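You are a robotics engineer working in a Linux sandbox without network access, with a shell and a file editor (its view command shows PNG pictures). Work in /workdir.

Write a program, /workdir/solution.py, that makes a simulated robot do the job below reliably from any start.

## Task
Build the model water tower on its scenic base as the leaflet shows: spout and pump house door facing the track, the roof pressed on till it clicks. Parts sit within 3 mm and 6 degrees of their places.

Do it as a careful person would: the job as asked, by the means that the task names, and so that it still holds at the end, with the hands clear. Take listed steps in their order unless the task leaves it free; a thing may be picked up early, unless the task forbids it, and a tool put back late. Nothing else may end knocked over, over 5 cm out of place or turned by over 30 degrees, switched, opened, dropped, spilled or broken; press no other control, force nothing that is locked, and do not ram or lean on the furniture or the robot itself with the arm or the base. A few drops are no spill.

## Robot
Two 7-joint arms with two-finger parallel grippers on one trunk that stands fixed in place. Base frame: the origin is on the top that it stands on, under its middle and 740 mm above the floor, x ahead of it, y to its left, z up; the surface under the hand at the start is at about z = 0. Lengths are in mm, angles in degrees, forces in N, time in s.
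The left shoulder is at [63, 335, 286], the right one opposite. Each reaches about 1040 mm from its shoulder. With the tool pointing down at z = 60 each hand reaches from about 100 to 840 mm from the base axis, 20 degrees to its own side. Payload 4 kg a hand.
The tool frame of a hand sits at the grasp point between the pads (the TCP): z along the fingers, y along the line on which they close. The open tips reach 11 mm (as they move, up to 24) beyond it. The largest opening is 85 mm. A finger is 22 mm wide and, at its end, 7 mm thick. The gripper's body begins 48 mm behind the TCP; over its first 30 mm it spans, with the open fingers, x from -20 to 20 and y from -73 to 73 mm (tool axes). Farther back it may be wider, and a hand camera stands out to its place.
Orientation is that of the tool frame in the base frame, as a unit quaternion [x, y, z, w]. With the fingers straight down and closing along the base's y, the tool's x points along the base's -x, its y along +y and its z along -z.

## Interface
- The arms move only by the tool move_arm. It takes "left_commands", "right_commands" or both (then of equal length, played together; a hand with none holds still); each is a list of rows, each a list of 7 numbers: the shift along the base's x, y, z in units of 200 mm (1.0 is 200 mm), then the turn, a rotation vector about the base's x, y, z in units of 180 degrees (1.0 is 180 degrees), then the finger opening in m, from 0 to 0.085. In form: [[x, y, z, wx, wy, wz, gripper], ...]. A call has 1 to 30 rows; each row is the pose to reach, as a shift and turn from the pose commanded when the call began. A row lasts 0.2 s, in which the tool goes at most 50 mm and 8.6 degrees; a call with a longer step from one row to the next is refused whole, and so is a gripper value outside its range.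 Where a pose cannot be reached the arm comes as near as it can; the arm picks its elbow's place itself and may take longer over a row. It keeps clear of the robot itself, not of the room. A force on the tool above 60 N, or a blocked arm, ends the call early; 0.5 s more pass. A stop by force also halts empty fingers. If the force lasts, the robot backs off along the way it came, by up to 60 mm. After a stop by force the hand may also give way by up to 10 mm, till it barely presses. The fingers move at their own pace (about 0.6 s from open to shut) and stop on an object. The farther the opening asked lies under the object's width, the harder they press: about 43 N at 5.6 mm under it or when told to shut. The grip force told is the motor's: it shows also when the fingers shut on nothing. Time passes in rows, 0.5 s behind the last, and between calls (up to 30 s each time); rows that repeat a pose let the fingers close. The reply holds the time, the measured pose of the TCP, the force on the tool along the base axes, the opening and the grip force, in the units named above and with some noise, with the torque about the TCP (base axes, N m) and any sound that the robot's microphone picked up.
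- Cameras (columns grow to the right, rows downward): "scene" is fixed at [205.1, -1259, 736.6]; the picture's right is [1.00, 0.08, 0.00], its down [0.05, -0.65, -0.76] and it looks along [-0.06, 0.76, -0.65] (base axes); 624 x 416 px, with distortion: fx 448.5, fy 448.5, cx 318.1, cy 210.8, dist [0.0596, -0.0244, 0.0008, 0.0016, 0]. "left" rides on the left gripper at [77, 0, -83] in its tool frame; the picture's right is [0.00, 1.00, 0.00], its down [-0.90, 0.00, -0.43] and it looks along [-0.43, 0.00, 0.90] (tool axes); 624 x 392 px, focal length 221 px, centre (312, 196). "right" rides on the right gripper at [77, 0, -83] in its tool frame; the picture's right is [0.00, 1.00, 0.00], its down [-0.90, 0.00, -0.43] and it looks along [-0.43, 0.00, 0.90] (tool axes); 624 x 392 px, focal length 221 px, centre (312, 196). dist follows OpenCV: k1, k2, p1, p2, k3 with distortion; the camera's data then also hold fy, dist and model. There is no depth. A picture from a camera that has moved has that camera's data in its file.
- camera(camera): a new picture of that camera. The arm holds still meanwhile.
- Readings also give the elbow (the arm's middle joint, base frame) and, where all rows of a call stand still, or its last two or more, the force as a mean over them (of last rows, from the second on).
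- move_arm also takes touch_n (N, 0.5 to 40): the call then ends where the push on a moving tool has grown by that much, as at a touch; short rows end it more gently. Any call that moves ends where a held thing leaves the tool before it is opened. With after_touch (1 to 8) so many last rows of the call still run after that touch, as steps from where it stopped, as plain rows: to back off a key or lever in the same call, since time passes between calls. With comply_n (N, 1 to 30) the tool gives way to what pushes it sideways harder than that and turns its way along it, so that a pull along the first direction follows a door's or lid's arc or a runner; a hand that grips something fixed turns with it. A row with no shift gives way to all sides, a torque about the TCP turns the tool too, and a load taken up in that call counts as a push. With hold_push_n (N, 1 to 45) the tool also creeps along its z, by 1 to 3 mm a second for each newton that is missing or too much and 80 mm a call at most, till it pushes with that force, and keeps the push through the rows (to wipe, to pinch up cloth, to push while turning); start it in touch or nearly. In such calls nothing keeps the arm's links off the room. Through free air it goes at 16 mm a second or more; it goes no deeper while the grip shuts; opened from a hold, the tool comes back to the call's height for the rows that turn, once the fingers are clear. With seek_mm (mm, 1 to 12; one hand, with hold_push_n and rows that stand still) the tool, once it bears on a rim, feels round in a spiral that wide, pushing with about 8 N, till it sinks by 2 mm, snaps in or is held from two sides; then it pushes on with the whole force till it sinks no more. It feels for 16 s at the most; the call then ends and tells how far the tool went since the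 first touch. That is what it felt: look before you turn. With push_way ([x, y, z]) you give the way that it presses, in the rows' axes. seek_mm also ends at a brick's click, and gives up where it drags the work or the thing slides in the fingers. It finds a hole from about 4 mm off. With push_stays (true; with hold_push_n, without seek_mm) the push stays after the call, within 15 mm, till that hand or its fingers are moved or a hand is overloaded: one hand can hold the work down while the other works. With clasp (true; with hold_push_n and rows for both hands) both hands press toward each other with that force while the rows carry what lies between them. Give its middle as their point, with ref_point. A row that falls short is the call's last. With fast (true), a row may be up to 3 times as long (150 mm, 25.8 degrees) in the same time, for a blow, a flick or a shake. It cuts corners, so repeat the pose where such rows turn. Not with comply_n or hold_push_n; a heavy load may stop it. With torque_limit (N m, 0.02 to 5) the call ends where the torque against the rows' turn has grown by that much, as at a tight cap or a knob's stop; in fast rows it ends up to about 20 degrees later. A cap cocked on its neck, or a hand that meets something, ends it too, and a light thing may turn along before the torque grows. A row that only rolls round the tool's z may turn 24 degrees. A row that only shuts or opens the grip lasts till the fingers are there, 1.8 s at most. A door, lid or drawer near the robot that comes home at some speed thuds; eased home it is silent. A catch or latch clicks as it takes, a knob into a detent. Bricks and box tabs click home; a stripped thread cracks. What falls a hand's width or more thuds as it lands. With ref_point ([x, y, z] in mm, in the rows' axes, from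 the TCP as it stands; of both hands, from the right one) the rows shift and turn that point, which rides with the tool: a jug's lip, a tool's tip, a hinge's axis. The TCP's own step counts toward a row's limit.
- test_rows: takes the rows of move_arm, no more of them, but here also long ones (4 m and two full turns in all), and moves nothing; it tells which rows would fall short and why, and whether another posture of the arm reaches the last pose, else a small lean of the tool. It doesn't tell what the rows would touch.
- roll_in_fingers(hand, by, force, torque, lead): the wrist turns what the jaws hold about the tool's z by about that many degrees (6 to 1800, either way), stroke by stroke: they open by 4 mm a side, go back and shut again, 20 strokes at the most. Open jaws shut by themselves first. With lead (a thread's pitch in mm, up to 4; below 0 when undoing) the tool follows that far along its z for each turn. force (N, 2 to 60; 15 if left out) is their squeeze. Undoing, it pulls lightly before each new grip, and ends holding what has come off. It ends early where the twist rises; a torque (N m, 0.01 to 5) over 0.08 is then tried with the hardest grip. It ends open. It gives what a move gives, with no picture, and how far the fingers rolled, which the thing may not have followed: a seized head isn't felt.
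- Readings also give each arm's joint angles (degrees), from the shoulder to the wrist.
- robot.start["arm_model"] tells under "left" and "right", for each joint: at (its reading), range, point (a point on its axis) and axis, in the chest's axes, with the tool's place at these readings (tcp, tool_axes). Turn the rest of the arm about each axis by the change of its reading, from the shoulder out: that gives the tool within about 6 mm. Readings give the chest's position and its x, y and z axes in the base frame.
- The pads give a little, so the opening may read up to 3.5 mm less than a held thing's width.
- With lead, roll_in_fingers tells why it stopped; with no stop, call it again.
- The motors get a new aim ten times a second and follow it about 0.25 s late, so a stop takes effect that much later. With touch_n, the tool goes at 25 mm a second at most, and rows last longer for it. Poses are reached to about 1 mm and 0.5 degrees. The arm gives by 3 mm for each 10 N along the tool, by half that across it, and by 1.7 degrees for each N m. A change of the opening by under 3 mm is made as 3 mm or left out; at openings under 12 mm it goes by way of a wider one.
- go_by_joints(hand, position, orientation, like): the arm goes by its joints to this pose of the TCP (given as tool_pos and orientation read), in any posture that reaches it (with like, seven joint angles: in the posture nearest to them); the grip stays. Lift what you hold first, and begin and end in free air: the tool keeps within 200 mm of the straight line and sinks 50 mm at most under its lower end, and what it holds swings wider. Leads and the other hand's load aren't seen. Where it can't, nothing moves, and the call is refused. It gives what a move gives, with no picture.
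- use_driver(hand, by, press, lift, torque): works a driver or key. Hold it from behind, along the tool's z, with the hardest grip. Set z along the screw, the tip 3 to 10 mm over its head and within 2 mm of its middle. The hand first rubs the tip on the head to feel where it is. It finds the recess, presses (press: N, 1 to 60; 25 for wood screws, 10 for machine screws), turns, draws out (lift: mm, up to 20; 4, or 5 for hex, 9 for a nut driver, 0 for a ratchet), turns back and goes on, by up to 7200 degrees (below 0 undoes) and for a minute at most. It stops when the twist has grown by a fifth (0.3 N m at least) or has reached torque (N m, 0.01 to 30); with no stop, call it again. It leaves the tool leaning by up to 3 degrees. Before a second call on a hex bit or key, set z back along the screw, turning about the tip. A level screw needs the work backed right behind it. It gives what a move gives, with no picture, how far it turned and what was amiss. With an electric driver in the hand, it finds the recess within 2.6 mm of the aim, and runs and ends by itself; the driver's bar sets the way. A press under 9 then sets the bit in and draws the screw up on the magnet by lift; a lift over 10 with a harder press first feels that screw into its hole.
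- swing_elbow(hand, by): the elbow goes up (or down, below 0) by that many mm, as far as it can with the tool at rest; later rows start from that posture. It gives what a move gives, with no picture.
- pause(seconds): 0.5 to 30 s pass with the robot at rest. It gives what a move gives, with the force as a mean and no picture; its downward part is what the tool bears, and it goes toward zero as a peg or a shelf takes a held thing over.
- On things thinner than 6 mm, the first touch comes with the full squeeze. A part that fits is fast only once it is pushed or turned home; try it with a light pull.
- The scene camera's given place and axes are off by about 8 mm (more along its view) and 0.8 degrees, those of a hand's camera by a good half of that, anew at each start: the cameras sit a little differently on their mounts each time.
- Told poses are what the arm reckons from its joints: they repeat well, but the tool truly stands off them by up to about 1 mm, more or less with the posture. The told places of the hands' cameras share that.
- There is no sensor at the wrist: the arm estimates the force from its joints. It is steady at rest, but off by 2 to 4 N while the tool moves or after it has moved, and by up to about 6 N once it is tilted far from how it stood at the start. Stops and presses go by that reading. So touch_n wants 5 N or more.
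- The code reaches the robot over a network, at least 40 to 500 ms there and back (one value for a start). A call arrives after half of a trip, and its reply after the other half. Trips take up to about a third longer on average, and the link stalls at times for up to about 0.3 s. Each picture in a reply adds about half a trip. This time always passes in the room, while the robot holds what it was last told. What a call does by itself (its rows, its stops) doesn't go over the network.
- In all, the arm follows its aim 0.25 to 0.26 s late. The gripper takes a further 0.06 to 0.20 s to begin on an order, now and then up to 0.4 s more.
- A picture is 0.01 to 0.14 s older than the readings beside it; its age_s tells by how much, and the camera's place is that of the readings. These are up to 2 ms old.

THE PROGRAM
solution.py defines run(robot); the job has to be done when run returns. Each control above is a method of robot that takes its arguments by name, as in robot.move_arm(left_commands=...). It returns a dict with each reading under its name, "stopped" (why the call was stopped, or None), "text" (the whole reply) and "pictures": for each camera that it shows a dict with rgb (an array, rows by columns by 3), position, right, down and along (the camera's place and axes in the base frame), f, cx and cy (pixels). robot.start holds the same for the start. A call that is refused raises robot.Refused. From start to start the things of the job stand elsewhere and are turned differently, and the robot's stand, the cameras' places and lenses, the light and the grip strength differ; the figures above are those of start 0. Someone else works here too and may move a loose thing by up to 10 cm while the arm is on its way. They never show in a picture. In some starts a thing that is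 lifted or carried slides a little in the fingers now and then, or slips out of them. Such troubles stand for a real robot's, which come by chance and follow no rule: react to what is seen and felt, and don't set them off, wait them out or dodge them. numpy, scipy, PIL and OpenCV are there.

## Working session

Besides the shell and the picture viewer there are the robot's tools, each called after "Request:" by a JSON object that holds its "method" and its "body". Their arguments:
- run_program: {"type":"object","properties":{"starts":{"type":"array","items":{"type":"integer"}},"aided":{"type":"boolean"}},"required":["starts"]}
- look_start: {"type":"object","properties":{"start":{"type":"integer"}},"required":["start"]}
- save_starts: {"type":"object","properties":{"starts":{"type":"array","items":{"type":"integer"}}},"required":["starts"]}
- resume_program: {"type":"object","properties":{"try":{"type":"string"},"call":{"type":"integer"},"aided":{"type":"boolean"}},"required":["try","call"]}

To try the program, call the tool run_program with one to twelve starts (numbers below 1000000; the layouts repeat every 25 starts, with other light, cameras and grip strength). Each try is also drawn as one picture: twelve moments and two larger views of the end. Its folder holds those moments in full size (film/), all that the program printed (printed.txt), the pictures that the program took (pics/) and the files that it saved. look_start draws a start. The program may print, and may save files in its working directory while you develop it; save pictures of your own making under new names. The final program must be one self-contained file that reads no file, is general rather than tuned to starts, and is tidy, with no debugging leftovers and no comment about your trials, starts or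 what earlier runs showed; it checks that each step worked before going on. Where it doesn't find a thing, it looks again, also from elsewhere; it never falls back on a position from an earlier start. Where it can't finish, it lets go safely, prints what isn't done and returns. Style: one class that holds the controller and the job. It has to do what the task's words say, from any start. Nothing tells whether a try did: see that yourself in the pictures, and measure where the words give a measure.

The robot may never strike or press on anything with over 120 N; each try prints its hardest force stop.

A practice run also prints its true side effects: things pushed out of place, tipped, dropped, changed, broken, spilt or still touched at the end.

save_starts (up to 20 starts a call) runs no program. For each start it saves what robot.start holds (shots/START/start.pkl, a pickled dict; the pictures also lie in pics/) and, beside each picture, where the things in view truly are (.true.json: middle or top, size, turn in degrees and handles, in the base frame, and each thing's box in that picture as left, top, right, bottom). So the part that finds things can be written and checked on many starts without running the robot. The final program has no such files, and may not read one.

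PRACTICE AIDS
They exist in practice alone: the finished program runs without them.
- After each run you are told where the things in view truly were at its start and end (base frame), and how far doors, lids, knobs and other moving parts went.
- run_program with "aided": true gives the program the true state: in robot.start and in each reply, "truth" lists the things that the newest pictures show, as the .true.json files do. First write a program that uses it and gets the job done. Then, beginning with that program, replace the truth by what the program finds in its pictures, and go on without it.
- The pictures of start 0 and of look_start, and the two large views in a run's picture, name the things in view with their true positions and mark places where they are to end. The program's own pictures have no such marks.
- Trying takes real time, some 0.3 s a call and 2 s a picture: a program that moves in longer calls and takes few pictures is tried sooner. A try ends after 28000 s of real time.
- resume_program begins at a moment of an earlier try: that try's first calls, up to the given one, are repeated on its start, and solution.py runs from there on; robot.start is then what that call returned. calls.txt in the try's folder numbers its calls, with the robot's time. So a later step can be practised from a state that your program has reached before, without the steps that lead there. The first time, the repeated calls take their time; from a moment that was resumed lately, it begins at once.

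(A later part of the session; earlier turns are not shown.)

```bash
cd /workdir; wc -l dev/src/*.py dev/*.py; cat dev/build.sh; cat dev/src/01_geometry.py dev/src/02_kit.py
```

```text
  165 dev/src/01_geometry.py
  120 dev/src/02_kit.py
  148 dev/src/03_robot.py
  353 dev/src/04_vision.py
  253 dev/src/05_builder.py
   85 dev/src/06_handling.py
   56 dev/aided.py
   59 dev/ba.py
   41 dev/collect.py
   14 dev/e1.py
   24 dev/e2.py
   32 dev/e3.py
   32 dev/e4.py
   28 dev/e5.py
   16 dev/e6.py
   32 dev/explib.py
   70 dev/kin0.py
   30 dev/lib.py
   33 dev/shapes.py
  104 dev/v0.py
 1695 total
#!/bin/sh
cd /workdir && cat dev/src/0*.py "$@" > solution.py && python3 -c "import ast;ast.parse(open('solution.py').read())"
"""Builds the model water tower on its scenic base, in the order of the leaflet.

Lengths are in mm, angles in degrees, forces in N. A pose is a 4 x 4 matrix. A part's own frame
has its origin under the middle of its foot, z up, and -y toward the track once it is in place.
A twist is a shift and a rotation vector, six numbers.
"""
from functools import lru_cache
from itertools import combinations, product
from types import SimpleNamespace as Record

import cv2
import numpy as np
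from numpy.linalg import inv, norm
from scipy.spatial import ConvexHull
from scipy.spatial.transform import Rotation

UP = np.array([0.0, 0.0, 1.0])


# ---------------------------------------------------------------------------------- geometry

def turn(axis, degrees):
    """The rotation matrix about the axis 'x', 'y' or 'z'; one for each angle of an array."""
    angle = np.radians(degrees)
    i, j = {'x': (1, 2), 'y': (2, 0), 'z': (0, 1)}[axis]
    matrix = np.zeros(np.shape(angle) + (3, 3)) + np.eye(3)
    matrix[..., i, i] = matrix[..., j, j] = np.cos(angle)
    matrix[..., j, i] = np.sin(angle)
    matrix[..., i, j] = -np.sin(angle)
    return matrix


def frame(position=(0, 0, 0), rotation=np.eye(3)):
    """The pose with this position and rotation; one for each of several."""
    pose = np.zeros(np.broadcast_shapes(np.shape(position)[:-1], rotation.shape[:-2]) + (4, 4))
    pose[..., :3, :3], pose[..., :3, 3], pose[..., 3, 3] = rotation, position, 1
    return pose


def placed(pose, points):
    """Where points given in the pose's own frame lie in the frame that the pose is given in."""
    return points @ pose[:3, :3].T + pose[:3, 3]


def raised(pose, height):
    return frame(height * UP) @ pose


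def twisted(pose, twist):
    """The pose shifted, and turned about its own origin, along the outer frame's axes."""
    rotation = Rotation.from_rotvec(twist[3:], degrees=True).as_matrix()
    return frame(pose[:3, 3] + twist[:3], rotation @ pose[:3, :3])


def twist_between(start, end):
    rotation = Rotation.from_matrix(end[:3, :3] @ start[:3, :3].T)
    return np.r_[end[:3, 3] - start[:3, 3], rotation.as_rotvec(degrees=True)]


def unit(vectors):
    return vectors / np.maximum(norm(vectors, axis=-1, keepdims=True), 1e-9)


def grid(*ranges):
    """All combinations of the ranges' values, one in each row."""
    return np.stack(np.meshgrid(*ranges, indexing='ij'), -1).reshape(-1, len(ranges)).astype(float)


# ------------------------------------------------------------------------------------ shapes
# A solid is a material and the corners of a convex body. A model is made of several solids.

def box(material, width, depth, bottom, top, x=0, y=0):
    return material, grid((x - width / 2, x + width / 2), (y - depth / 2, y + depth / 2),
                          (bottom, top))


def foot(material, width, depth, top):
    """A box whose lower edges are chamfered."""
    corners = [box(material, width, depth, 1.1, top), box(material, width - 2.2, depth - 2.2, 0, 0)]
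    return material, np.vstack([points for _, points in corners])


def lathe(material, profile, x=0, y=0, sides=24):
    """A round solid, from the radii and heights of its outline."""
    spokes = turn('z', np.arange(sides) * 360 / sides)[:, :, 0] * (1 + (np.pi / sides) ** 2 / 3)
    return material, np.vstack([radius * spokes + (x, y, z) for radius, z in profile])


def rod(material, start, end, width, thickness, sides=4):
    """A bar between two points with the same x; its thickness lies along x."""
    across = np.cross(unit(np.subtract(end, start)), (1, 0, 0))
    ring = turn('z', (np.arange(sides) + 0.5) * 360 / sides)[:, :2, 0] / np.cos(np.pi / sides)
    ring = ring @ [(thickness / 2, 0, 0), across * width / 2]
    return material, np.vstack([ring + start, ring + end])


def socket(material, width, depth, bottom, top, x, y):
    """The four chamfered walls round a place of this width and depth."""
    outline = (0, bottom), (0, top - 0.9), (0.9, top), (3.2, top), (3.2, bottom)
    return [(material, np.array([(x + (i or end) * (width / 2 + out),
                                  y + (j or end) * (depth / 2 + out), z)
                                 for end in (-1, 1) for out, z in outline]))
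            for i, j in ((1, 0), (-1, 0), (0, 1), (0, -1))]


def make_model(solids, step=2.0):
    """Works out the solids' faces, and points that far apart on their edges and their skin."""
    model = Record(faces=[], materials=np.array([material for material, _ in solids] + ['']),
                   corners=np.vstack([points for _, points in solids]), balls=[])
    edges, skin = [], []
    for index, (_, points) in enumerate(solids):
        hull = ConvexHull(points)
        faces = hull.equations
        model.faces.append(faces[np.unique(faces.round(4), axis=0, return_index=True)[1]])
        model.balls.append((*points.mean(0), norm(points - points.mean(0), axis=1).max()))
        for (face, corner), other in np.ndenumerate(hull.neighbors):
            if other > face and faces[face, :3] @ faces[other, :3] < 0.9995:
                a, b = points[np.delete(hull.simplices[face], corner)]
                count = max(1, round(norm(b - a) / step))
                edges += [(a + (b - a) * (k + 0.5) / count, unit(b - a), faces[face, :3],
                           faces[other, :3]) for k in range(count)]
        triangles = points[hull.simplices]
        areas = norm(np.cross(*(triangles[:, 1:] - triangles[:, :1]).swapaxes(0, 1)), axis=1) / 2
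        count = int(areas.sum() / (1.5 * step) ** 2) + 1
        which = np.searchsorted(np.cumsum(areas), (np.arange(count) + 0.5) * areas.sum() / count)
        share = np.arange(count)[:, None] * (0.7548777, 0.5698403) % 1
        share[share.sum(1) > 1] = 1 - share[share.sum(1) > 1]
        spots = np.einsum('nk,nkj->nj', np.c_[share, 1 - share.sum(1)], triangles[which])
        skin.append(np.c_[spots, faces[which, :3], np.full(count, index)])
    model.balls = np.array(model.balls)

    def outside(points):
        return np.all([(points @ f[:, :3].T + f[:, 3]).max(1) > 0 for f in model.faces], axis=0)

    edges, skin = np.array(edges), np.vstack(skin)
    edges = edges[outside(edges[:, 0] + 0.2 * (edges[:, 2] + edges[:, 3]))]
    skin = skin[outside(skin[:, :3] + 0.2 * skin[:, 3:6])]
    model.edges, model.tangents, model.flanks = edges[:, 0], edges[:, 1], edges[:, 2:]
    model.sharp = (edges[:, 2] * edges[:, 3]).sum(1) < 0.8
    model.skin, model.normals = skin[:, :3], skin[:, 3:6]
    model.paint = model.materials[skin[:, 6].astype(int)]
    model.cloud = np.vstack([model.corners, model.edges[model.sharp], model.skin])
    model.middle = (model.corners.min(0) + model.corners.max(0)) / 2
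    model.radius = norm(model.corners - model.middle, axis=1).max()
    return model


def cast(model, eye, rays):
    """For each ray: at which multiple of its length it meets the model, which solid, what normal."""
    first, solid, normal = np.full(len(rays), np.inf), np.full(len(rays), -1), np.zeros_like(rays)
    towards = model.balls[:, :3] - eye
    misses = (towards ** 2).sum(1)[:, None] - (towards @ unit(rays).T) ** 2
    close = misses < model.balls[:, 3:] ** 2
    for index in np.flatnonzero(close.any(1)):
        faces, some = model.faces[index], np.flatnonzero(close[index])
        slope = rays[some] @ faces[:, :3].T + 1e-12
        crossing = -(faces[:, :3] @ eye + faces[:, 3]) / slope
        entering = np.where(slope < 0, crossing, -np.inf)
        entry, leave = entering.max(1), np.where(slope > 0, crossing, np.inf).min(1)
        hit = (0 < entry) & (entry < np.minimum(leave, first[some]))
        first[some[hit]], solid[some[hit]] = entry[hit], index
        normal[some[hit]] = faces[entering[hit].argmax(1), :3]
    return first, solid, normal


# ----------------------------------------------------------------------------------- the kit

SIDES = (-1, 1)

SOLIDS = {
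    'base': [box('moss', 184, 124, 0, 13.5), box('grass', 184, 124, 13.5, 14),
             box('track', 184, 36, 14, 15, 0, -43.3),
             *(box('track', 184, 1.2, 15, 19, 0, -43.3 + 8.8 * side) for side in SIDES),
             *socket('stone', 12.5, 52.5, 14, 21, -45, 18),
             *socket('stone', 12.5, 52.5, 14, 21, 1, 18),
             *socket('stone', 18.5, 18.5, 14, 21, -22, 18),
             *socket('stone', 14.5, 20.5, 14, 21, -72, 18),
             *socket('stone', 38.5, 32.5, 14, 21, 58, 22)],
    'bent': [foot('timber', 12, 52, 9), box('timber', 8, 52, 56, 62),
             *(box('timber', 7, 7, 9, 56, 0, y) for y in (-21, 0, 21)),
             *(lathe('timber', [(2.4, 62), (2.4, 66.5), (1.2, 68)], 0, 19 * side, 12)
               for side in SIDES),
             *(rod('timber', (4 * side, -22 * side, 12), (4 * side, 22 * side, 53), 3, 1)
               for side in SIDES)],
    'pipe housing': [foot('stone', 18, 18, 8), box('yellow', 18, 18, 8, 62)],
    'platform': [box('plank', 58, 58, 0, 8), box('plank', 32, 22, 0, 8, 0, -40),
                 lathe('plank', [(10, 8), (10, 13.5), (8.5, 15)]),
                 *socket('plank', 20.5, 14.5, 8, 15, 0, -40),
                 *(lathe('hole', [(2.9, -0.03), (2.9, 8.03)], 23 * i, 19 * j, 12)
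                   for i, j in product(SIDES, SIDES))],
    'tank': [lathe('red', [(27.3, 0), (27.3, 50)], sides=36),
             lathe('inside', [(24, 49), (24, 50.03)], sides=36),
             lathe('hole', [(10.4, -0.03), (10.4, 1)])],
    'roof': [lathe('slate', [(23.5, 0), (23.5, 6)], sides=36),
             lathe('slate', [(28.6, 6), (28.6, 7.5), (0, 20)], sides=36),
             lathe('yellow', [(6.6, 12), (6.6, 27.5), (0, 32)], sides=18)],
    'spout': [foot('timber', 20, 14, 10), box('timber', 20, 4, 46, 50),
              *(box('timber', 4, 4, 10, 46, 8 * side) for side in SIDES),
              rod('steel', (0, -1, 9.7), (0, -18.5, 48.6), 5.8, 5.8, 12)],
    'ladder': [foot('ivory', 14, 20, 13),
               *(box('ivory', 3.6, 2.4, 13, 118, 0, 6.35 * side) for side in SIDES),
               *(box('ivory', 2, 10.3, z - 0.7, z + 0.7) for z in range(18, 118, 7))],
    'pump house': [foot('stone', 38, 32, 8), box('yellow', 38, 32, 8, 34),
                   ('slate', np.vstack([grid((-21, 21), (-18, 18), [34]), grid((-21, 21), [0], [46])])),
                   box('red', 6, 6, 35, 52, 12, 7), box('door', 9.6, 0.6, 9, 31, -9, -16),
                   box('glass', 9, 0.6, 19, 28, 8, -16)],
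}
MODELS = {kind: make_model(solids) for kind, solids in SOLIDS.items()}

# How the materials look beside the table: the logarithms of red over green, of blue over green
# and of green, and how much each varies.
COLOURS = {
    'table': ((0.01, -0.015, -0.15), (0.035, 0.045, 0.5)),
    'grass': ((-0.11, -0.53, -0.3), (0.08, 0.13, 0.4)),
    'track': ((0.1, -0.1, -0.65), (0.05, 0.05, 0.5)),
    'timber': ((0.22, -0.17, -1.25), (0.07, 0.07, 0.45)),
    'plank': ((0.19, -0.25, -0.55), (0.045, 0.07, 0.45)),
    'yellow': ((0.125, -0.34, -0.2), (0.04, 0.07, 0.4)),
    'red': ((0.62, -0.13, -1.4), (0.16, 0.1, 0.7)),
    'slate': ((0, 0.02, -0.85), (0.03, 0.03, 0.27)),
    'ivory': ((0.04, -0.03, 0), (0.025, 0.03, 0.35)),
}

# The leaflet's steps: the part, its place on the base, and what bears it there.
STEPS = [('bent', (-45, 18, 14), 'base'), ('bent', (1, 18, 14), 'base'),
         ('pipe housing', (-22, 18, 14), 'base'), ('platform', (-22, 18, 76), 'bent'),
         ('tank', (-22, 18, 84), 'platform'), ('roof', (-22, 18, 128), 'tank'),
         ('spout', (-22, -22, 84), 'platform'), ('ladder', (-72, 18, 14), 'base'),
         ('pump house', (58, 22, 14), 'base')]

# The height of the rims and pegs that a part has to pass on the last of its way.
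RIM = 7

# The parts that are easiest to tell come first, so that they are not taken for others.
SEARCH_ORDER = ['tank', 'pipe housing', 'pump house', 'platform', 'roof', 'bent', 'spout', 'ladder']

# In how many turns about its upright a part looks and fits the same.
SYMMETRY = {'base': 1, 'bent': 2, 'pipe housing': 4, 'platform': 1, 'tank': 24, 'roof': 24,
            'spout': 1, 'ladder': 2, 'pump house': 1}

# Where the pads may bear: the headings of the hand, the part's width between the pads, the height
# of the spot, how far the fingertips may reach past it (best first), how far the pads may lie
# aside of it, and a handicap.
HOLDS = {
    'bent': [([0], 52, 59, (12, 6), 6, 0), ([90], 8, 59, (12, 8), 12, 4)],
    'pipe housing': [([0], 18, 52, (10,), 6, 0), ([0], 18, 57, (8, 5), 6, 1)],
    'platform': [([90, 270], 58, 5, (3.5, 1.5, -0.3, -2), 0, 0)],
    'tank': [([0], 54.6, 36, (14, 7), 0, 0)],
    'roof': [([0], 13.2, 23, (5, 3, 1.5), 6, 0)],
    'spout': [([90, 270], 20, 42, (12, 7), 6, 0)],
    'ladder': [([0], 15.1, 106, (14, 7), 6, 0), ([90], 3.6, 106, (14, 7), 0, 3)],
    'pump house': [([0, 180], 36, 34, (10, 6), 12, 0), ([90, 270], 42, 37, (10, 6), 6, 0)],
}

# How far under a part's width the fingers shut. The pump house is hollow and breaks in a firm grip.
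SQUEEZE = {**dict.fromkeys(HOLDS, 3), 'pump house': 1.3}

# A leaflet leans back from the line that it stands on, and faces its own -y.
LEAFLET_LEAN = 27
LEAFLET = make_model([('paper', grid((-210, 210), (0, 3), (0, 297)) @ turn('x', -LEAFLET_LEAN).T),
                      box('paper', 420, 193, 0, 3, 0, 96.5)], step=8)


@lru_cache(maxsize=None)
def rests_of(kind):
    """The poses in which a part can rest on the table, the most upright first."""
    model, rests = MODELS[kind], {}
    corners = model.corners - model.skin.mean(0)
    rocking = turn('z', np.arange(0, 360, 30)) @ turn('x', 3) @ -UP
    for normal in ConvexHull(corners).equations[:, :3]:
        rotation = Rotation.align_vectors([-UP], [normal])[0].as_matrix()
        turned = corners @ rotation.T
        if (turned @ rocking.T).max(0).min() > -turned[:, 2].min():
            heading = (np.degrees(np.arctan2(normal[1], normal[0])) + 10) % (360 / SYMMETRY[kind])
            name = round(normal[2], 1), heading // 20 * (abs(normal[2]) < 0.99)
            spot = rotation @ (0, 0, model.middle[2])
            rests[name] = frame((*-spot[:2], -(model.corners @ rotation[2]).min()), rotation)
    return [rests[name] for name in sorted(rests)]


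def spins_of(kind):
    """The turns about its upright that leave a part as it was."""
    return frame(rotation=turn('z', np.arange(0, 360, 360 / SYMMETRY[kind])))
```

```bash
cd /workdir; cat dev/src/03_robot.py
```

```text
# --------------------------------------------------------------------------------- the robot

HANDS = ('left', 'right')
SHOULDERS = {'left': np.array([60, 330, 285.8]), 'right': np.array([60, -330, 285.8])}
UPPER_ARM, FOREARM, WRIST = 420.8, 314.4, 309.5
JOINT_LOW = np.array([-170, -40, -170, 8, -170, -112, -166])
JOINT_HIGH = np.array([170, 100, 170, 144, 170, 112, 166])
JOINT_EFFORT = np.array([1, 1, 1, 0.7, 0.3, 0.5, 0.25])
POINTING_DOWN = np.diag([-1.0, 1, -1])
CAMERA_MOUNT = frame((77, 0, -83), turn('y', -25.487) @ turn('z', 90))
WIDEST = 85

# The room that each of the hand's boxes needs from the part that it grasps, and over the table.
PART_ROOM = np.array([0.3, 2, 4] * 2 + [4] * 6)
TABLE_ROOM = np.array([0.8, 2, 20] * 2 + [42] * 6)

# The robot's own fixed parts: the two pedestals, and the mast between them.
STAND = Record(pose=np.eye(4), model=make_model(
    [*(lathe('robot', [(50, 0), (50, 340)], *SHOULDERS[hand][:2], 12) for hand in HANDS),
     lathe('robot', [(46, 0), (46, 85)], sides=12), box('robot', 192, 62, 85, 110, -11),
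     ('robot', np.vstack([box('', 30, 30, 95, 95, -10)[1], box('', 30, 30, 800, 800, -180)[1]]))],
    step=8))


def arm_frames(hand, joints):
    """The places of the elbow and the wrist, and the tool's pose, at these joint angles."""
    sign = 1 if hand == 'left' else -1
    upper = turn('z', -sign * joints[0]) @ turn('y', joints[1])
    lower = upper @ turn('z', sign * joints[2]) @ turn('y', joints[3])
    tool = lower @ turn('z', sign * joints[4]) @ turn('y', joints[5])
    elbow = SHOULDERS[hand] + UPPER_ARM * upper[:, 2]
    wrist = elbow + FOREARM * lower[:, 2]
    return elbow, wrist, frame(wrist + WRIST * tool[:, 2], tool @ turn('z', sign * joints[6] + 180))


def joints_for(hand, poses):
    """The joint angles, elbow up, for tool poses; not a number where one is out of reach."""
    sign = 1 if hand == 'left' else -1
    x, y, z = np.moveaxis(poses[..., :3, 3] - WRIST * poses[..., :3, 2] - SHOULDERS[hand], -1, 0)
    cosine = (x * x + y * y + z * z - UPPER_ARM ** 2 - FOREARM ** 2) / (2 * UPPER_ARM * FOREARM)
    elbow = np.arccos(np.clip(cosine, -1, 1))
    lean = (np.arctan2(np.hypot(x, y), z)
            - np.arctan2(FOREARM * np.sin(elbow), UPPER_ARM + FOREARM * np.cos(elbow)))
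    swing = np.arctan2(y, x)
    forearm = turn('z', np.degrees(swing)) @ turn('y', np.degrees(lean + elbow))
    rest = forearm.swapaxes(-1, -2) @ poses[..., :3, :3] @ turn('z', 180)
    way = np.where(rest[..., 0, 2] < -0.6 * np.abs(rest[..., 1, 2]), -1, 1)
    roll = np.arctan2(way * rest[..., 1, 2], way * rest[..., 0, 2])
    bend = way * np.arccos(np.clip(rest[..., 2, 2], -1, 1))
    spin = np.arctan2(way * rest[..., 2, 1], -way * rest[..., 2, 0])
    joints = np.degrees(np.stack([-sign * swing, lean, 0 * lean, elbow, sign * roll, bend,
                                  sign * spin], -1))
    inside = ((joints > JOINT_LOW) & (joints < JOINT_HIGH)).all(-1)
    return np.where(inside[..., None], joints, np.nan)


def fingertip(gap):
    """How far the fingertips reach beyond the tool's point at this opening."""
    return np.sqrt(57.15 ** 2 - (gap / 2 - 4.9) ** 2) - 32.04


@lru_cache(maxsize=None)
def hand_boxes(gap):
    """The hand and wrist as boxes with rounded edges: middles, half sizes and edge radii."""
    tip, inner, wide = fingertip(gap), gap / 2, 63 + 0.13 * gap
    finger = [(-11, inner, tip - 37.5, 11, inner + 7.5, tip, 0),
              (-11, inner + 7, tip - 37.5, 11, inner + 14, tip - 5, 1),
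              (-19, inner + 1, tip - 58, 19, inner + 33, tip - 36, 3)]
    body = [(-20, -wide, -97, 20, wide, min(tip - 56, -48), 3),
            (30, -18, -122, 99, 18, -80, 2), (-56, -18, -122, -30, 18, -80, 2),
            (-45, -45, -360, 45, 45, -97, 38), (-38, -38, -130, 38, 38, -90, 12),
            (35, -46, -172, 82, 46, -133, 8)]
    finger = np.array(finger)
    boxes = np.vstack([finger, finger * (1, -1, 1, 1, -1, 1, 1), body])
    return ((boxes[:, :3] + boxes[:, 3:6]) / 2,
            np.abs(boxes[:, :3] - boxes[:, 3:6]) / 2 - boxes[:, 6:], boxes[:, 6])


@lru_cache(maxsize=None)
def finger_model(gap):
    """The fingers' outline, as what they hide from the hand's camera."""
    return make_model([('robot', middle + (half + radius) * grid(SIDES, SIDES, SIDES))
                       for middle, half, radius in list(zip(*hand_boxes(gap)))[:7]], step=50)


def pad_model(gap):
    """The pads in detail: a plate and a layer of rubber each, with rounded tips."""
    arc = turn('y', [0, 30, 60, 90])[:, ::2, 2] * 5 + (6, fingertip(gap) - 5)
    outline = [*arc, (11, fingertip(gap) - 37.3)]
    return make_model([(material, np.array([(i * x, j * (gap / 2 + y), z)
                                            for x, z in outline for i in SIDES for y in layer]))
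                       for material, layer in (('rubber', (0.2, 1.5)), ('plate', (1.5, 6.8)))
                       for j in SIDES], step=1.5)


def pad_backing(gap):
    """The parts of the fingers that hide some edges of the pads."""
    tip = fingertip(gap)
    return make_model([solid for side in SIDES for solid in (
        box('robot', 14, 12, tip - 40, tip - 4, 0, side * (gap / 2 + 7.5)),
        box('robot', 38, 30, tip - 70, tip - 43, 0, side * (gap / 2 + 19)))], step=50)


def hand_distances(points, gap):
    """How far the nearest of the points, given in the tool's frame, is from each of its boxes."""
    middles, halves, radii = hand_boxes(gap)
    beyond = np.maximum(np.abs(points[:, None] - middles) - halves, 0)
    return np.sqrt(np.einsum('nbk,nbk->nb', beyond, beyond).min(0, initial=1e6)) - radii


def hand_extents(poses, gap, direction):
    """How far each of the hand's boxes reaches along a direction, at each of the tool poses."""
    middles, halves, radii = hand_boxes(gap)
    along = direction @ poses[..., :3, :3]
    return ((poses[..., :3, 3] @ direction)[..., None] + along @ middles.T
            + np.abs(along) @ halves.T + radii)


@lru_cache(maxsize=None)
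def grasps_of(kind):
    """The ways to hold a part: the tool's poses in the part's frame, the widths, and their costs."""
    cloud, grasps = MODELS[kind].cloud[::3], []
    for headings, width, height, reaches, play, handicap in HOLDS[kind]:
        spots = [(reach, aside, rank + abs(aside) / 6) for rank, reach in enumerate(reaches)
                 for aside in range(-play, play + 1, 6)]
        spots += [(reach, (11 - reach) * side, 10 - reach) for reach in (2, 4) for side in SIDES]
        for heading, tilt, (reach, aside, cost) in product(headings, range(-180, 180, 10), spots):
            rotation = turn('z', heading) @ turn('y', tilt) @ POINTING_DOWN
            pose = frame(height * UP - rotation @ (aside, 0, fingertip(width) - reach), rotation)
            if (hand_distances(placed(inv(pose), cloud), width + 2) > PART_ROOM).all():
                grasps.append((pose, width, handicap + cost))
    return [np.array(column) for column in zip(*grasps)]


def reach_costs(hand, poses, widths, rise):
    """How awkward it is to come straight down to each of the tool poses; infinite if impossible."""
    joints = np.array([joints_for(hand, raised(poses, share * rise)) for share in (0, 0.5, 1)])
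    margins = np.minimum(joints - JOINT_LOW, JOINT_HIGH - joints).min((0, -1))
    straight = np.abs(joints[..., 5]).min(0)
    slant = np.degrees(np.arccos(np.clip(-poses[..., 2, 2], -1, 1)))
    costs = (slant / 15) ** 1.5 + np.maximum(0, 6 - margins) / 3 + np.maximum(0, 25 - straight) / 3
    for width in np.unique(widths):
        heights = -hand_extents(poses[widths == width], width, -UP)
        costs[widths == width] += np.where((heights > TABLE_ROOM).all(-1), 0, np.inf)
    smooth = np.abs(joints[2] - joints[0]).max(-1) < 45
    return np.where(smooth & ~np.isnan(costs), costs, np.inf)
```

```bash
cd /workdir; cat dev/src/04_vision.py
```

```text
# ---------------------------------------------------------------------------------- pictures

GAMMA = 2.0

# How far a thing may be from where it is thought to be: if it rests on the level, or in any way.
ROUGHLY = [6, 6, 0.1, 0.05, 0.05, 10]
NEARLY = [1.5, 1.5, 0.1, 0.05, 0.05, 2]
LOOSELY = [3, 3, 3, 5, 5, 5]

# The table as a plan of square cells.
CELL = 4
PLAN = np.float32(grid(range(-400, 1000, CELL), range(-1200, 1200, CELL), [0])).reshape(-1, 2400 // CELL, 3)


def make_view(picture):
    """A picture, freed of distortion, with its camera's pose and its gradients."""
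    rgb, focal = picture['rgb'], np.array([picture['f'], picture.get('fy', picture['f'])])
    centre = np.array([picture['cx'], picture['cy']]) - 0.5
    if 'dist' in picture:
        lens = np.array([[focal[0], 0, centre[0]], [0, focal[1], centre[1]], [0, 0, 1]])
        rgb = cv2.undistort(rgb, lens, np.array(picture['dist'], float))
    axes = Rotation.from_matrix(np.transpose([picture[k] for k in ('right', 'down', 'along')]))
    light = cv2.GaussianBlur((rgb / np.float32(255)) ** GAMMA, (0, 0), 0.6)
    return Record(rgb=rgb, focal=focal, centre=centre, size=np.array(rgb.shape[1::-1]),
                  pose=frame(picture['position'], axes.as_matrix()), foreground=[],
                  slopes=[cv2.Scharr(light, -1, *way, scale=2000).astype(np.int16)
                          for way in ((1, 0), (0, 1))],
                  gain=255 / 64000 / GAMMA * (light.mean(2) + 0.002) ** (1 / GAMMA - 1))


def project(view, points):
    local = (points - view.pose[:3, 3]) @ view.pose[:3, :3]
    return local[..., :2] / np.maximum(local[..., 2:], 1) * view.focal + view.centre


def hidden(eye, points, bodies):
    """Which of the points the bodies hide from the eye."""
    covered = np.zeros(len(points), bool)
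    for body in bodies:
        back = inv(body.pose)
        covered |= cast(body.model, placed(back, eye), (points - eye) @ back[:3, :3].T)[0] < 0.99
    return covered


def in_picture(view, pixels):
    return ((pixels > 2) & (pixels < view.size - 3)).all(-1)


def shown_edges(body, view, others):
    """The numbers of the body's edge points at which the view should show an edge."""
    model, eye = body.model, placed(inv(body.pose), view.pose[:3, 3])
    facing = np.einsum('nj,nkj->nk', model.edges - eye, model.flanks) < 0
    points = placed(body.pose, model.edges)
    shown = np.flatnonzero(((facing[:, 0] != facing[:, 1]) | facing[:, 0] & model.sharp)
                           & in_picture(view, project(view, points)))
    rays = model.edges[shown] - eye
    aside = 0.15 * unit(np.cross(rays, model.tangents[shown]))
    (far_a, solid_a, normal_a), (far_b, solid_b, normal_b) = (
        cast(model, eye, rays + side * aside) for side in SIDES)
    foremost = np.abs(np.minimum(far_a, far_b) - 1) * norm(rays, axis=1) < 1.5
    contrast = ((model.materials[solid_a] != model.materials[solid_b])
                | ((normal_a * normal_b).sum(1) < 0.8))
    shown = shown[foremost & contrast]
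    return shown[~hidden(view.pose[:3, 3], points[shown], others + view.foreground)]


def nearest_edges(view, pixels, normals, leeway):
    """How far along each normal the picture has an edge across it, and how surely (0 to 1)."""
    steps = np.arange(-np.ceil(2.5 * leeway) - 1, np.ceil(2.5 * leeway) + 1.1, 0.5)
    probes = (pixels[:, None] + steps[:, None] * normals[:, None]).astype(np.float32)
    gx, gy = (cv2.remap(slope, probes, None, cv2.INTER_CUBIC).astype(np.float32)
              for slope in view.slopes)
    across = norm(gx * normals[:, None, :1] + gy * normals[:, None, 1:], axis=2)
    aligned = across ** 2 / ((gx ** 2 + gy ** 2).sum(2) + 1e-6)
    before, here, after = across[:, :-2], across[:, 1:-1], across[:, 2:]
    peak = (here > before) & (here >= after)
    offsets = steps[1:-1] + peak * (before - after) / np.minimum(before - 2 * here + after, -1e-6) / 4
    contrast = here * cv2.remap(view.gain, probes, None, cv2.INTER_LINEAR)[:, 1:-1]
    weights = (peak * contrast ** 2 / (contrast ** 2 + 64) * aligned[:, 1:-1] ** 4
               * np.exp(-(offsets / leeway) ** 2 / 2))
    total = weights.sum(1)
    return (weights * offsets).sum(1) / (total + 1e-9), total / (total + 0.15)


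def edge_equations(body, shown, view, leeway, pivot):
    """How edge points move in the picture with a twist about the pivot, and how far they should."""
    if not len(shown):
        return np.zeros((0, 6)), np.zeros(0), np.zeros(0)
    points = placed(body.pose, body.model.edges[shown])
    pixels = project(view, points)
    along = unit(project(view, points + body.model.tangents[shown] @ body.pose[:3, :3].T) - pixels)
    normals = along[:, ::-1] * (-1, 1)
    depths = (points - view.pose[:3, 3]) @ view.pose[:3, 2:3]
    pulls = np.c_[normals * view.focal, -(normals * (pixels - view.centre)).sum(1)] / depths
    pulls = pulls @ view.pose[:3, :3].T
    return (np.c_[pulls, np.radians(np.cross(points - pivot, pulls))],
            *nearest_edges(view, pixels, normals, leeway))


def fit(body, views, others, spread, pivot=None):
    """Moves the body onto its edges in the pictures, and tells what share of them it found.

    The spread says how far it may be off, as a twist about the pivot or else about its origin.
    """
    start = anchor = body.pose if pivot is None else frame(pivot)
    prior, relative = np.diag(10 / np.square(spread)), inv(anchor) @ body.pose
    for leeways in ((2.5, 2, 1.5, 1.2), (1, 0.8, 0.7, 0.7)):
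        shown = [shown_edges(body, view, others) for view in views]
        for leeway in leeways:
            motion, offsets, weights = map(np.concatenate, zip(*(
                edge_equations(body, some, view, leeway, anchor[:3, 3])
                for some, view in zip(shown, views))))
            weighted = motion.T * weights / leeway
            anchor = twisted(anchor, np.linalg.solve(
                weighted @ motion + prior, weighted @ offsets + prior @ twist_between(anchor, start)))
            body.pose = anchor @ relative
    return weights.sum() / (len(weights) + 10)


def tints(rgb):
    smooth = cv2.GaussianBlur(rgb.astype(np.float32), (0, 0), 0.7)
    return np.log(smooth + 4) @ np.float32([[1, 0, 0], [-1, -1, 1], [0, 1, 0]])


def add_maps(view, table_tint):
    """Maps where the view has edges in each of eight directions, and where it has each colour."""
    gx, gy = (slope * view.gain[..., None] for slope in view.slopes)
    across, diagonal = (gx * gx - gy * gy).sum(2), (2 * gx * gy).sum(2)
    power = np.hypot(across, diagonal)
    strength = power / (power + max(60, 8 * np.median(power)))
    direction = np.arctan2(diagonal, across)
    crest = power > 0.6 * cv2.dilate(power, None)
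    lines = [crest * strength * ((1 + np.cos(direction - np.float32(k * np.pi / 4))) / 2) ** 6 for k in range(8)]
    lines = [cv2.GaussianBlur(cv2.dilate(line, None), (0, 0), 0.8) for line in lines]
    tint = tints(view.rgb) - table_tint
    colours = {name: (1 + np.square((tint - np.float32(mean)) / np.float32(spread)).sum(2) / 6) ** -2
               for name, (mean, spread) in COLOURS.items()}
    # The ladder is as pale as the table, but full of edges.
    colours['ivory'] = cv2.dilate(colours['ivory'] * cv2.GaussianBlur(strength, (0, 0), 1.5), None)
    view.maps = (255 * np.array([*lines, *colours.values()])).astype(np.uint8)


def mask(view, blockers):
    """Maps where the view is clear of these bodies and of the hand that took it."""
    columns, rows = view.size // 4
    pixels = grid(range(rows), range(columns))[:, ::-1] * 4 + 1.5
    rays = np.c_[(pixels - view.centre) / view.focal, np.ones(len(pixels))] @ view.pose[:3, :3].T
    eye = view.pose[:3, 3]
    blocked = hidden(eye, eye + rays * eye[2] / np.maximum(-rays[:, 2:], 0.05),
                     blockers + view.foreground)
    view.clear = cv2.resize(1 - blocked.reshape(rows, columns).astype(np.uint8), view.size,
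                            interpolation=cv2.INTER_NEAREST)
    view.clear[[0, -1]] = view.clear[:, [0, -1]] = 0


def look_up(view, points, layers):
    """The maps' values where the points show, and whether they do."""
    u, v = np.moveaxis(np.clip(project(view, points) + 0.5, 0, view.size - 1).astype(int), -1, 0)
    return view.maps[layers, v, u] / 255, view.clear[v, u]


def colour_layers(paint):
    return np.array([8 + list(COLOURS).index(name) if name in COLOURS else -1 for name in paint], int)


def thinned(numbers, count):
    return numbers[np.linspace(0, len(numbers) - 1, min(count, len(numbers))).astype(int)]


def likeness(model, pose, shifts, view):
    """How like the model the view is at shifts of a pose (0 to 1), and what share of it is in sight."""
    eye = placed(inv(pose), view.pose[:3, 3] - shifts.mean(0))
    facing = np.einsum('nj,nkj->nk', model.edges - eye, model.flanks) < 0
    rim = thinned(np.flatnonzero((facing[:, 0] != facing[:, 1]) | facing[:, 0] & model.sharp), 90)
    points = placed(pose, model.edges[rim])
    middle = points + shifts.mean(0)
    along = project(view, middle + model.tangents[rim] @ pose[:3, :3].T) - project(view, middle)
    layers = (np.round(np.arctan2(along[:, 1], along[:, 0]) * 8 / np.pi).astype(int) + 4) % 8
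    values, clear = look_up(view, points + shifts[:, None], layers)
    match, sight = (values * clear).sum(1) / (clear.sum(1) + 1), clear.mean(1)
    face = thinned(np.flatnonzero(np.isin(model.paint, list(COLOURS))
                                  & ((unit(eye - model.skin) * model.normals).sum(1) > 0.2)), 50)
    if len(face):
        values, clear = look_up(view, placed(pose, model.skin[face]) + shifts[:, None],
                                colour_layers(model.paint[face]))
        match = np.sqrt(match * (values * clear).sum(1) / (clear.sum(1) + 1))
    return match, sight


def scores(model, poses, shifts, views):
    """The likeness of each pose at each shift, over the views that show it best."""
    middle = placed(poses[0], model.middle) + shifts.mean(0)
    worth = [look_up(view, middle, 0)[1] / norm(middle - view.pose[:3, 3]) ** 2 for view in views]
    best = [k for k in np.argsort(worth)[::-1][:4] if worth[k] > 0] or [len(views) - 1]
    total, weight = np.zeros((2, len(poses), len(shifts)))
    for k, (number, pose) in product(best, enumerate(poses)):
        match, sight = likeness(model, pose, shifts, views[k])
        sight = sight * (worth[k] / worth[best[0]] if worth[k] else 1)
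        total[number] += match * sight
        weight[number] += sight
    return total / (weight + 0.15)


def best_match(model, poses, shifts, views):
    """The score and the pose of the best of the poses at the best of the shifts."""
    table = scores(model, poses, shifts, views)
    number, shift = np.unravel_index(table.argmax(), table.shape)
    return table.max(), frame(shifts[shift]) @ poses[number]


def match_near(kind, pose, views):
    """The best match for a part that rests like this, near this place and turned in any way."""
    model = MODELS[kind]
    step = max(3, model.radius / 18)
    period = 360 / SYMMETRY[kind] if abs(pose[2, 2]) > 0.99 else 360
    coarse = min(15, np.degrees(2 * step / model.radius))
    for angles, offsets in ((np.arange(0, period, coarse), np.arange(-7, 8) * step),
                            (np.linspace(-coarse, coarse, 7), np.linspace(-step, step, 7))):
        middle = placed(pose, model.middle)
        poses = frame(middle, turn('z', angles)) @ frame(-middle) @ pose
        score, pose = best_match(model, poses, grid(offsets, offsets, [0]), views)
    return score, pose


def on_table(view, picture, height):
    """A picture as it falls on the cells of the table's plan, at a height above them."""
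    lens = np.array([[view.focal[0], 0, view.centre[0]], [0, view.focal[1], view.centre[1]], [0, 0, 1]])
    cells = np.transpose([(0, CELL, 0), (CELL, 0, 0), PLAN[0, 0] + height * UP - view.pose[:3, 3]])
    return cv2.warpPerspective(picture, lens @ view.pose[:3, :3].T @ cells, PLAN.shape[1::-1],
                               flags=cv2.INTER_LINEAR | cv2.WARP_INVERSE_MAP).astype(np.float32)


def agreement(views, layers, heights):
    """For each cell of the plan: how well all views agree on these colours at these heights."""
    total, weight = 0.1 * np.log(0.08), 0.1
    for view in views:
        clear = [on_table(view, view.clear, height) for height in heights]
        values = sum(on_table(view, view.maps[layer], height) * free
                     for layer, height, free in zip(layers, heights, clear)) / 255
        worth = sum(clear) / len(clear) * 400 ** 2 / np.square(PLAN - np.float32(view.pose[:3, 3])).sum(2)
        total, weight = total + worth * np.log(values / (sum(clear) + 1e-6) + 0.08), weight + worth
    return np.exp(total / weight) - 0.08


def likely_spots(model, rest, views, allowed, count):
    """The spots where the views have the colours of a model in a resting pose, with table round it."""
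    skin = placed(rest, model.skin)
    out = norm(skin[:, :2], axis=1)
    painted = np.flatnonzero(np.isin(model.paint, list(COLOURS)))
    core = painted[np.argsort(out[painted])[:len(painted) // 6]]
    core = thinned(core[np.argsort(skin[core, 2])], 6)
    reach = out.max() / CELL
    votes = cv2.GaussianBlur(agreement(views, colour_layers(model.paint[core]), skin[core, 2]),
                             (0, 0), reach / 4)
    table = agreement(views, colour_layers(['table']), [0])
    ring = np.zeros((2 * int(reach) + 13,) * 2, np.float32)
    cv2.circle(ring, (int(reach) + 6,) * 2, int(reach) + 4, 1, 3)
    ring /= ring.sum()
    votes = (votes - 0.6 * cv2.filter2D(votes, -1, ring)) * cv2.filter2D(table, -1, ring) * allowed
    spots = []
    for _ in range(count):
        row, column = np.unravel_index(votes.argmax(), votes.shape)
        spots.append(PLAN[row, column])
        cv2.circle(votes, (column, row), int(reach) + 2, -1, -1)
    return spots


def sightings(kind, rests, views, allowed, count):
    """The scores and poses at which the views may show a part, the best first."""
    found = [match_near(kind, frame(spot) @ rest, views) for rest in rests
             for spot in likely_spots(MODELS[kind], rest, views, allowed, count)]
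    return sorted(found, key=lambda sighting: -sighting[0])


def landmarks(views):
    """The points in the room at which like features of two views meet."""
    sift, features, points = cv2.SIFT_create(1500, contrastThreshold=0.02), [], []
    for view in views:
        spots, marks = sift.detectAndCompute(view.rgb, view.clear)
        rays = np.c_[(cv2.KeyPoint_convert(spots) - view.centre) / view.focal, np.ones(len(spots))]
        features.append((view.pose[:3, 3], unit(rays @ view.pose[:3, :3].T), unit(marks)))
    for (eye_a, rays_a, marks_a), (eye_b, rays_b, marks_b) in combinations(features, 2):
        in_plane = np.abs(unit(np.cross(eye_b - eye_a, rays_a)) @ rays_b.T) < 0.007
        alike = marks_a @ marks_b.T * in_plane
        partner = alike.argmax(1)
        mutual = (alike.argmax(0)[partner] == np.arange(len(alike))) & (alike.max(1) > 0.85)
        rays_a, rays_b = rays_a[mutual], rays_b[partner[mutual]]
        across = np.cross(rays_a, rays_b)
        far = (np.cross(eye_b - eye_a, rays_b) * across).sum(1) / ((across ** 2).sum(1) + 1e-9)
        sound = (far > 100) & (far < 900) & (norm(across, axis=1) > 0.15)
        points.append((eye_a + far[:, None] * rays_a)[sound])
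    return np.vstack(points)


def leaflets_in(views):
    """The leaflets that the views show: leaning planes full of landmarks, with the right outline."""
    points, headings, found = landmarks(views), turn('z', np.arange(360)), []
    points = points[(points[:, 2] > 25) & (points[:, 2] < 270)]
    while True:
        feet = headings[:, :, 1] @ points.T - points[:, 2] * np.tan(np.radians(LEAFLET_LEAN))
        votes = np.float32([np.histogram(row, np.arange(-1201, 1202, 2))[0] for row in feet])
        heading, line = np.unravel_index(cv2.GaussianBlur(votes, (0, 1), 2).argmax(), votes.shape)
        on_sheet = np.abs(feet[heading] - (2 * line - 1200)) < 6
        if on_sheet.sum() < 20:
            return found
        along = headings[heading][:, 0]
        pose = frame(rotation=headings[heading]) @ frame((np.median(points[on_sheet] @ along),
                                                          2 * line - 1200, 0))
        leaflet = Record(model=LEAFLET)
        _, leaflet.pose = best_match(LEAFLET, [pose], np.outer(range(-180, 181, 3), along), views)
        if fit(leaflet, views, [STAND], ROUGHLY) < 0.6:
            return found
        found.append(leaflet)
        points = points[~on_sheet]


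def mount_by_pads(picture, views):
    """Where a camera sits on its hand, from the pads, which all its views show in the same place."""
    still = make_view({**picture, 'rgb': np.percentile([view.rgb for view in views], 60, axis=0)})
    still.pose, gap = CAMERA_MOUNT, views[0].gap
    add_maps(still, 0)
    mask(still, [])
    pads, backing = Record(model=pad_model(gap)), Record(model=pad_backing(gap), pose=np.eye(4))
    shifts = grid(*[np.linspace(-13, 13, 27)] * 3)
    table = scores(pads.model, [np.eye(4)], shifts, [still])[0]
    trials = []
    for shift in shifts[np.argsort(-table)[:60:5]]:
        pads.pose = frame(shift)
        trials.append((fit(pads, [still], [backing], [3, 3, 3, 0.001, 0.001, 1]), pads.pose))
    return inv(max(trials, key=lambda trial: trial[0])[1]) @ CAMERA_MOUNT


def mount_by_base(mount, base, views, spread):
    """Turns a camera's mount about the pads till its views agree on the base, which moves along."""
    prior = np.diag(30 / np.square([0.3, 0.3, 0.5, 0.7, 0.7, 0.15, *spread]))
    start, change = base.pose, np.eye(4)
    for leeways in ((5, 4, 3, 3, 2), (2, 1.5, 1.2, 1, 0.8, 0.8)):
        shown = [shown_edges(base, view, [STAND]) for view in views]
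        for leeway in leeways:
            normal = prior
            right = prior @ np.r_[twist_between(change, np.eye(4)), twist_between(base.pose, start)]
            for view, some in zip(views, shown):
                view.pose = view.tool @ change @ mount
                motion, offsets, weights = edge_equations(base, some, view, leeway, base.pose[:3, 3])
                own = edge_equations(base, some, view, leeway, view.tool[:3, 3])[0]
                motion = np.c_[-own @ np.kron(np.eye(2), view.tool[:3, :3]), motion]
                normal = normal + motion.T * weights @ motion
                right = right + motion.T * weights @ offsets
            step = np.linalg.solve(normal, right)
            change, base.pose = twisted(change, step[:6]), twisted(base.pose, step[6:])
    return change @ mount
```

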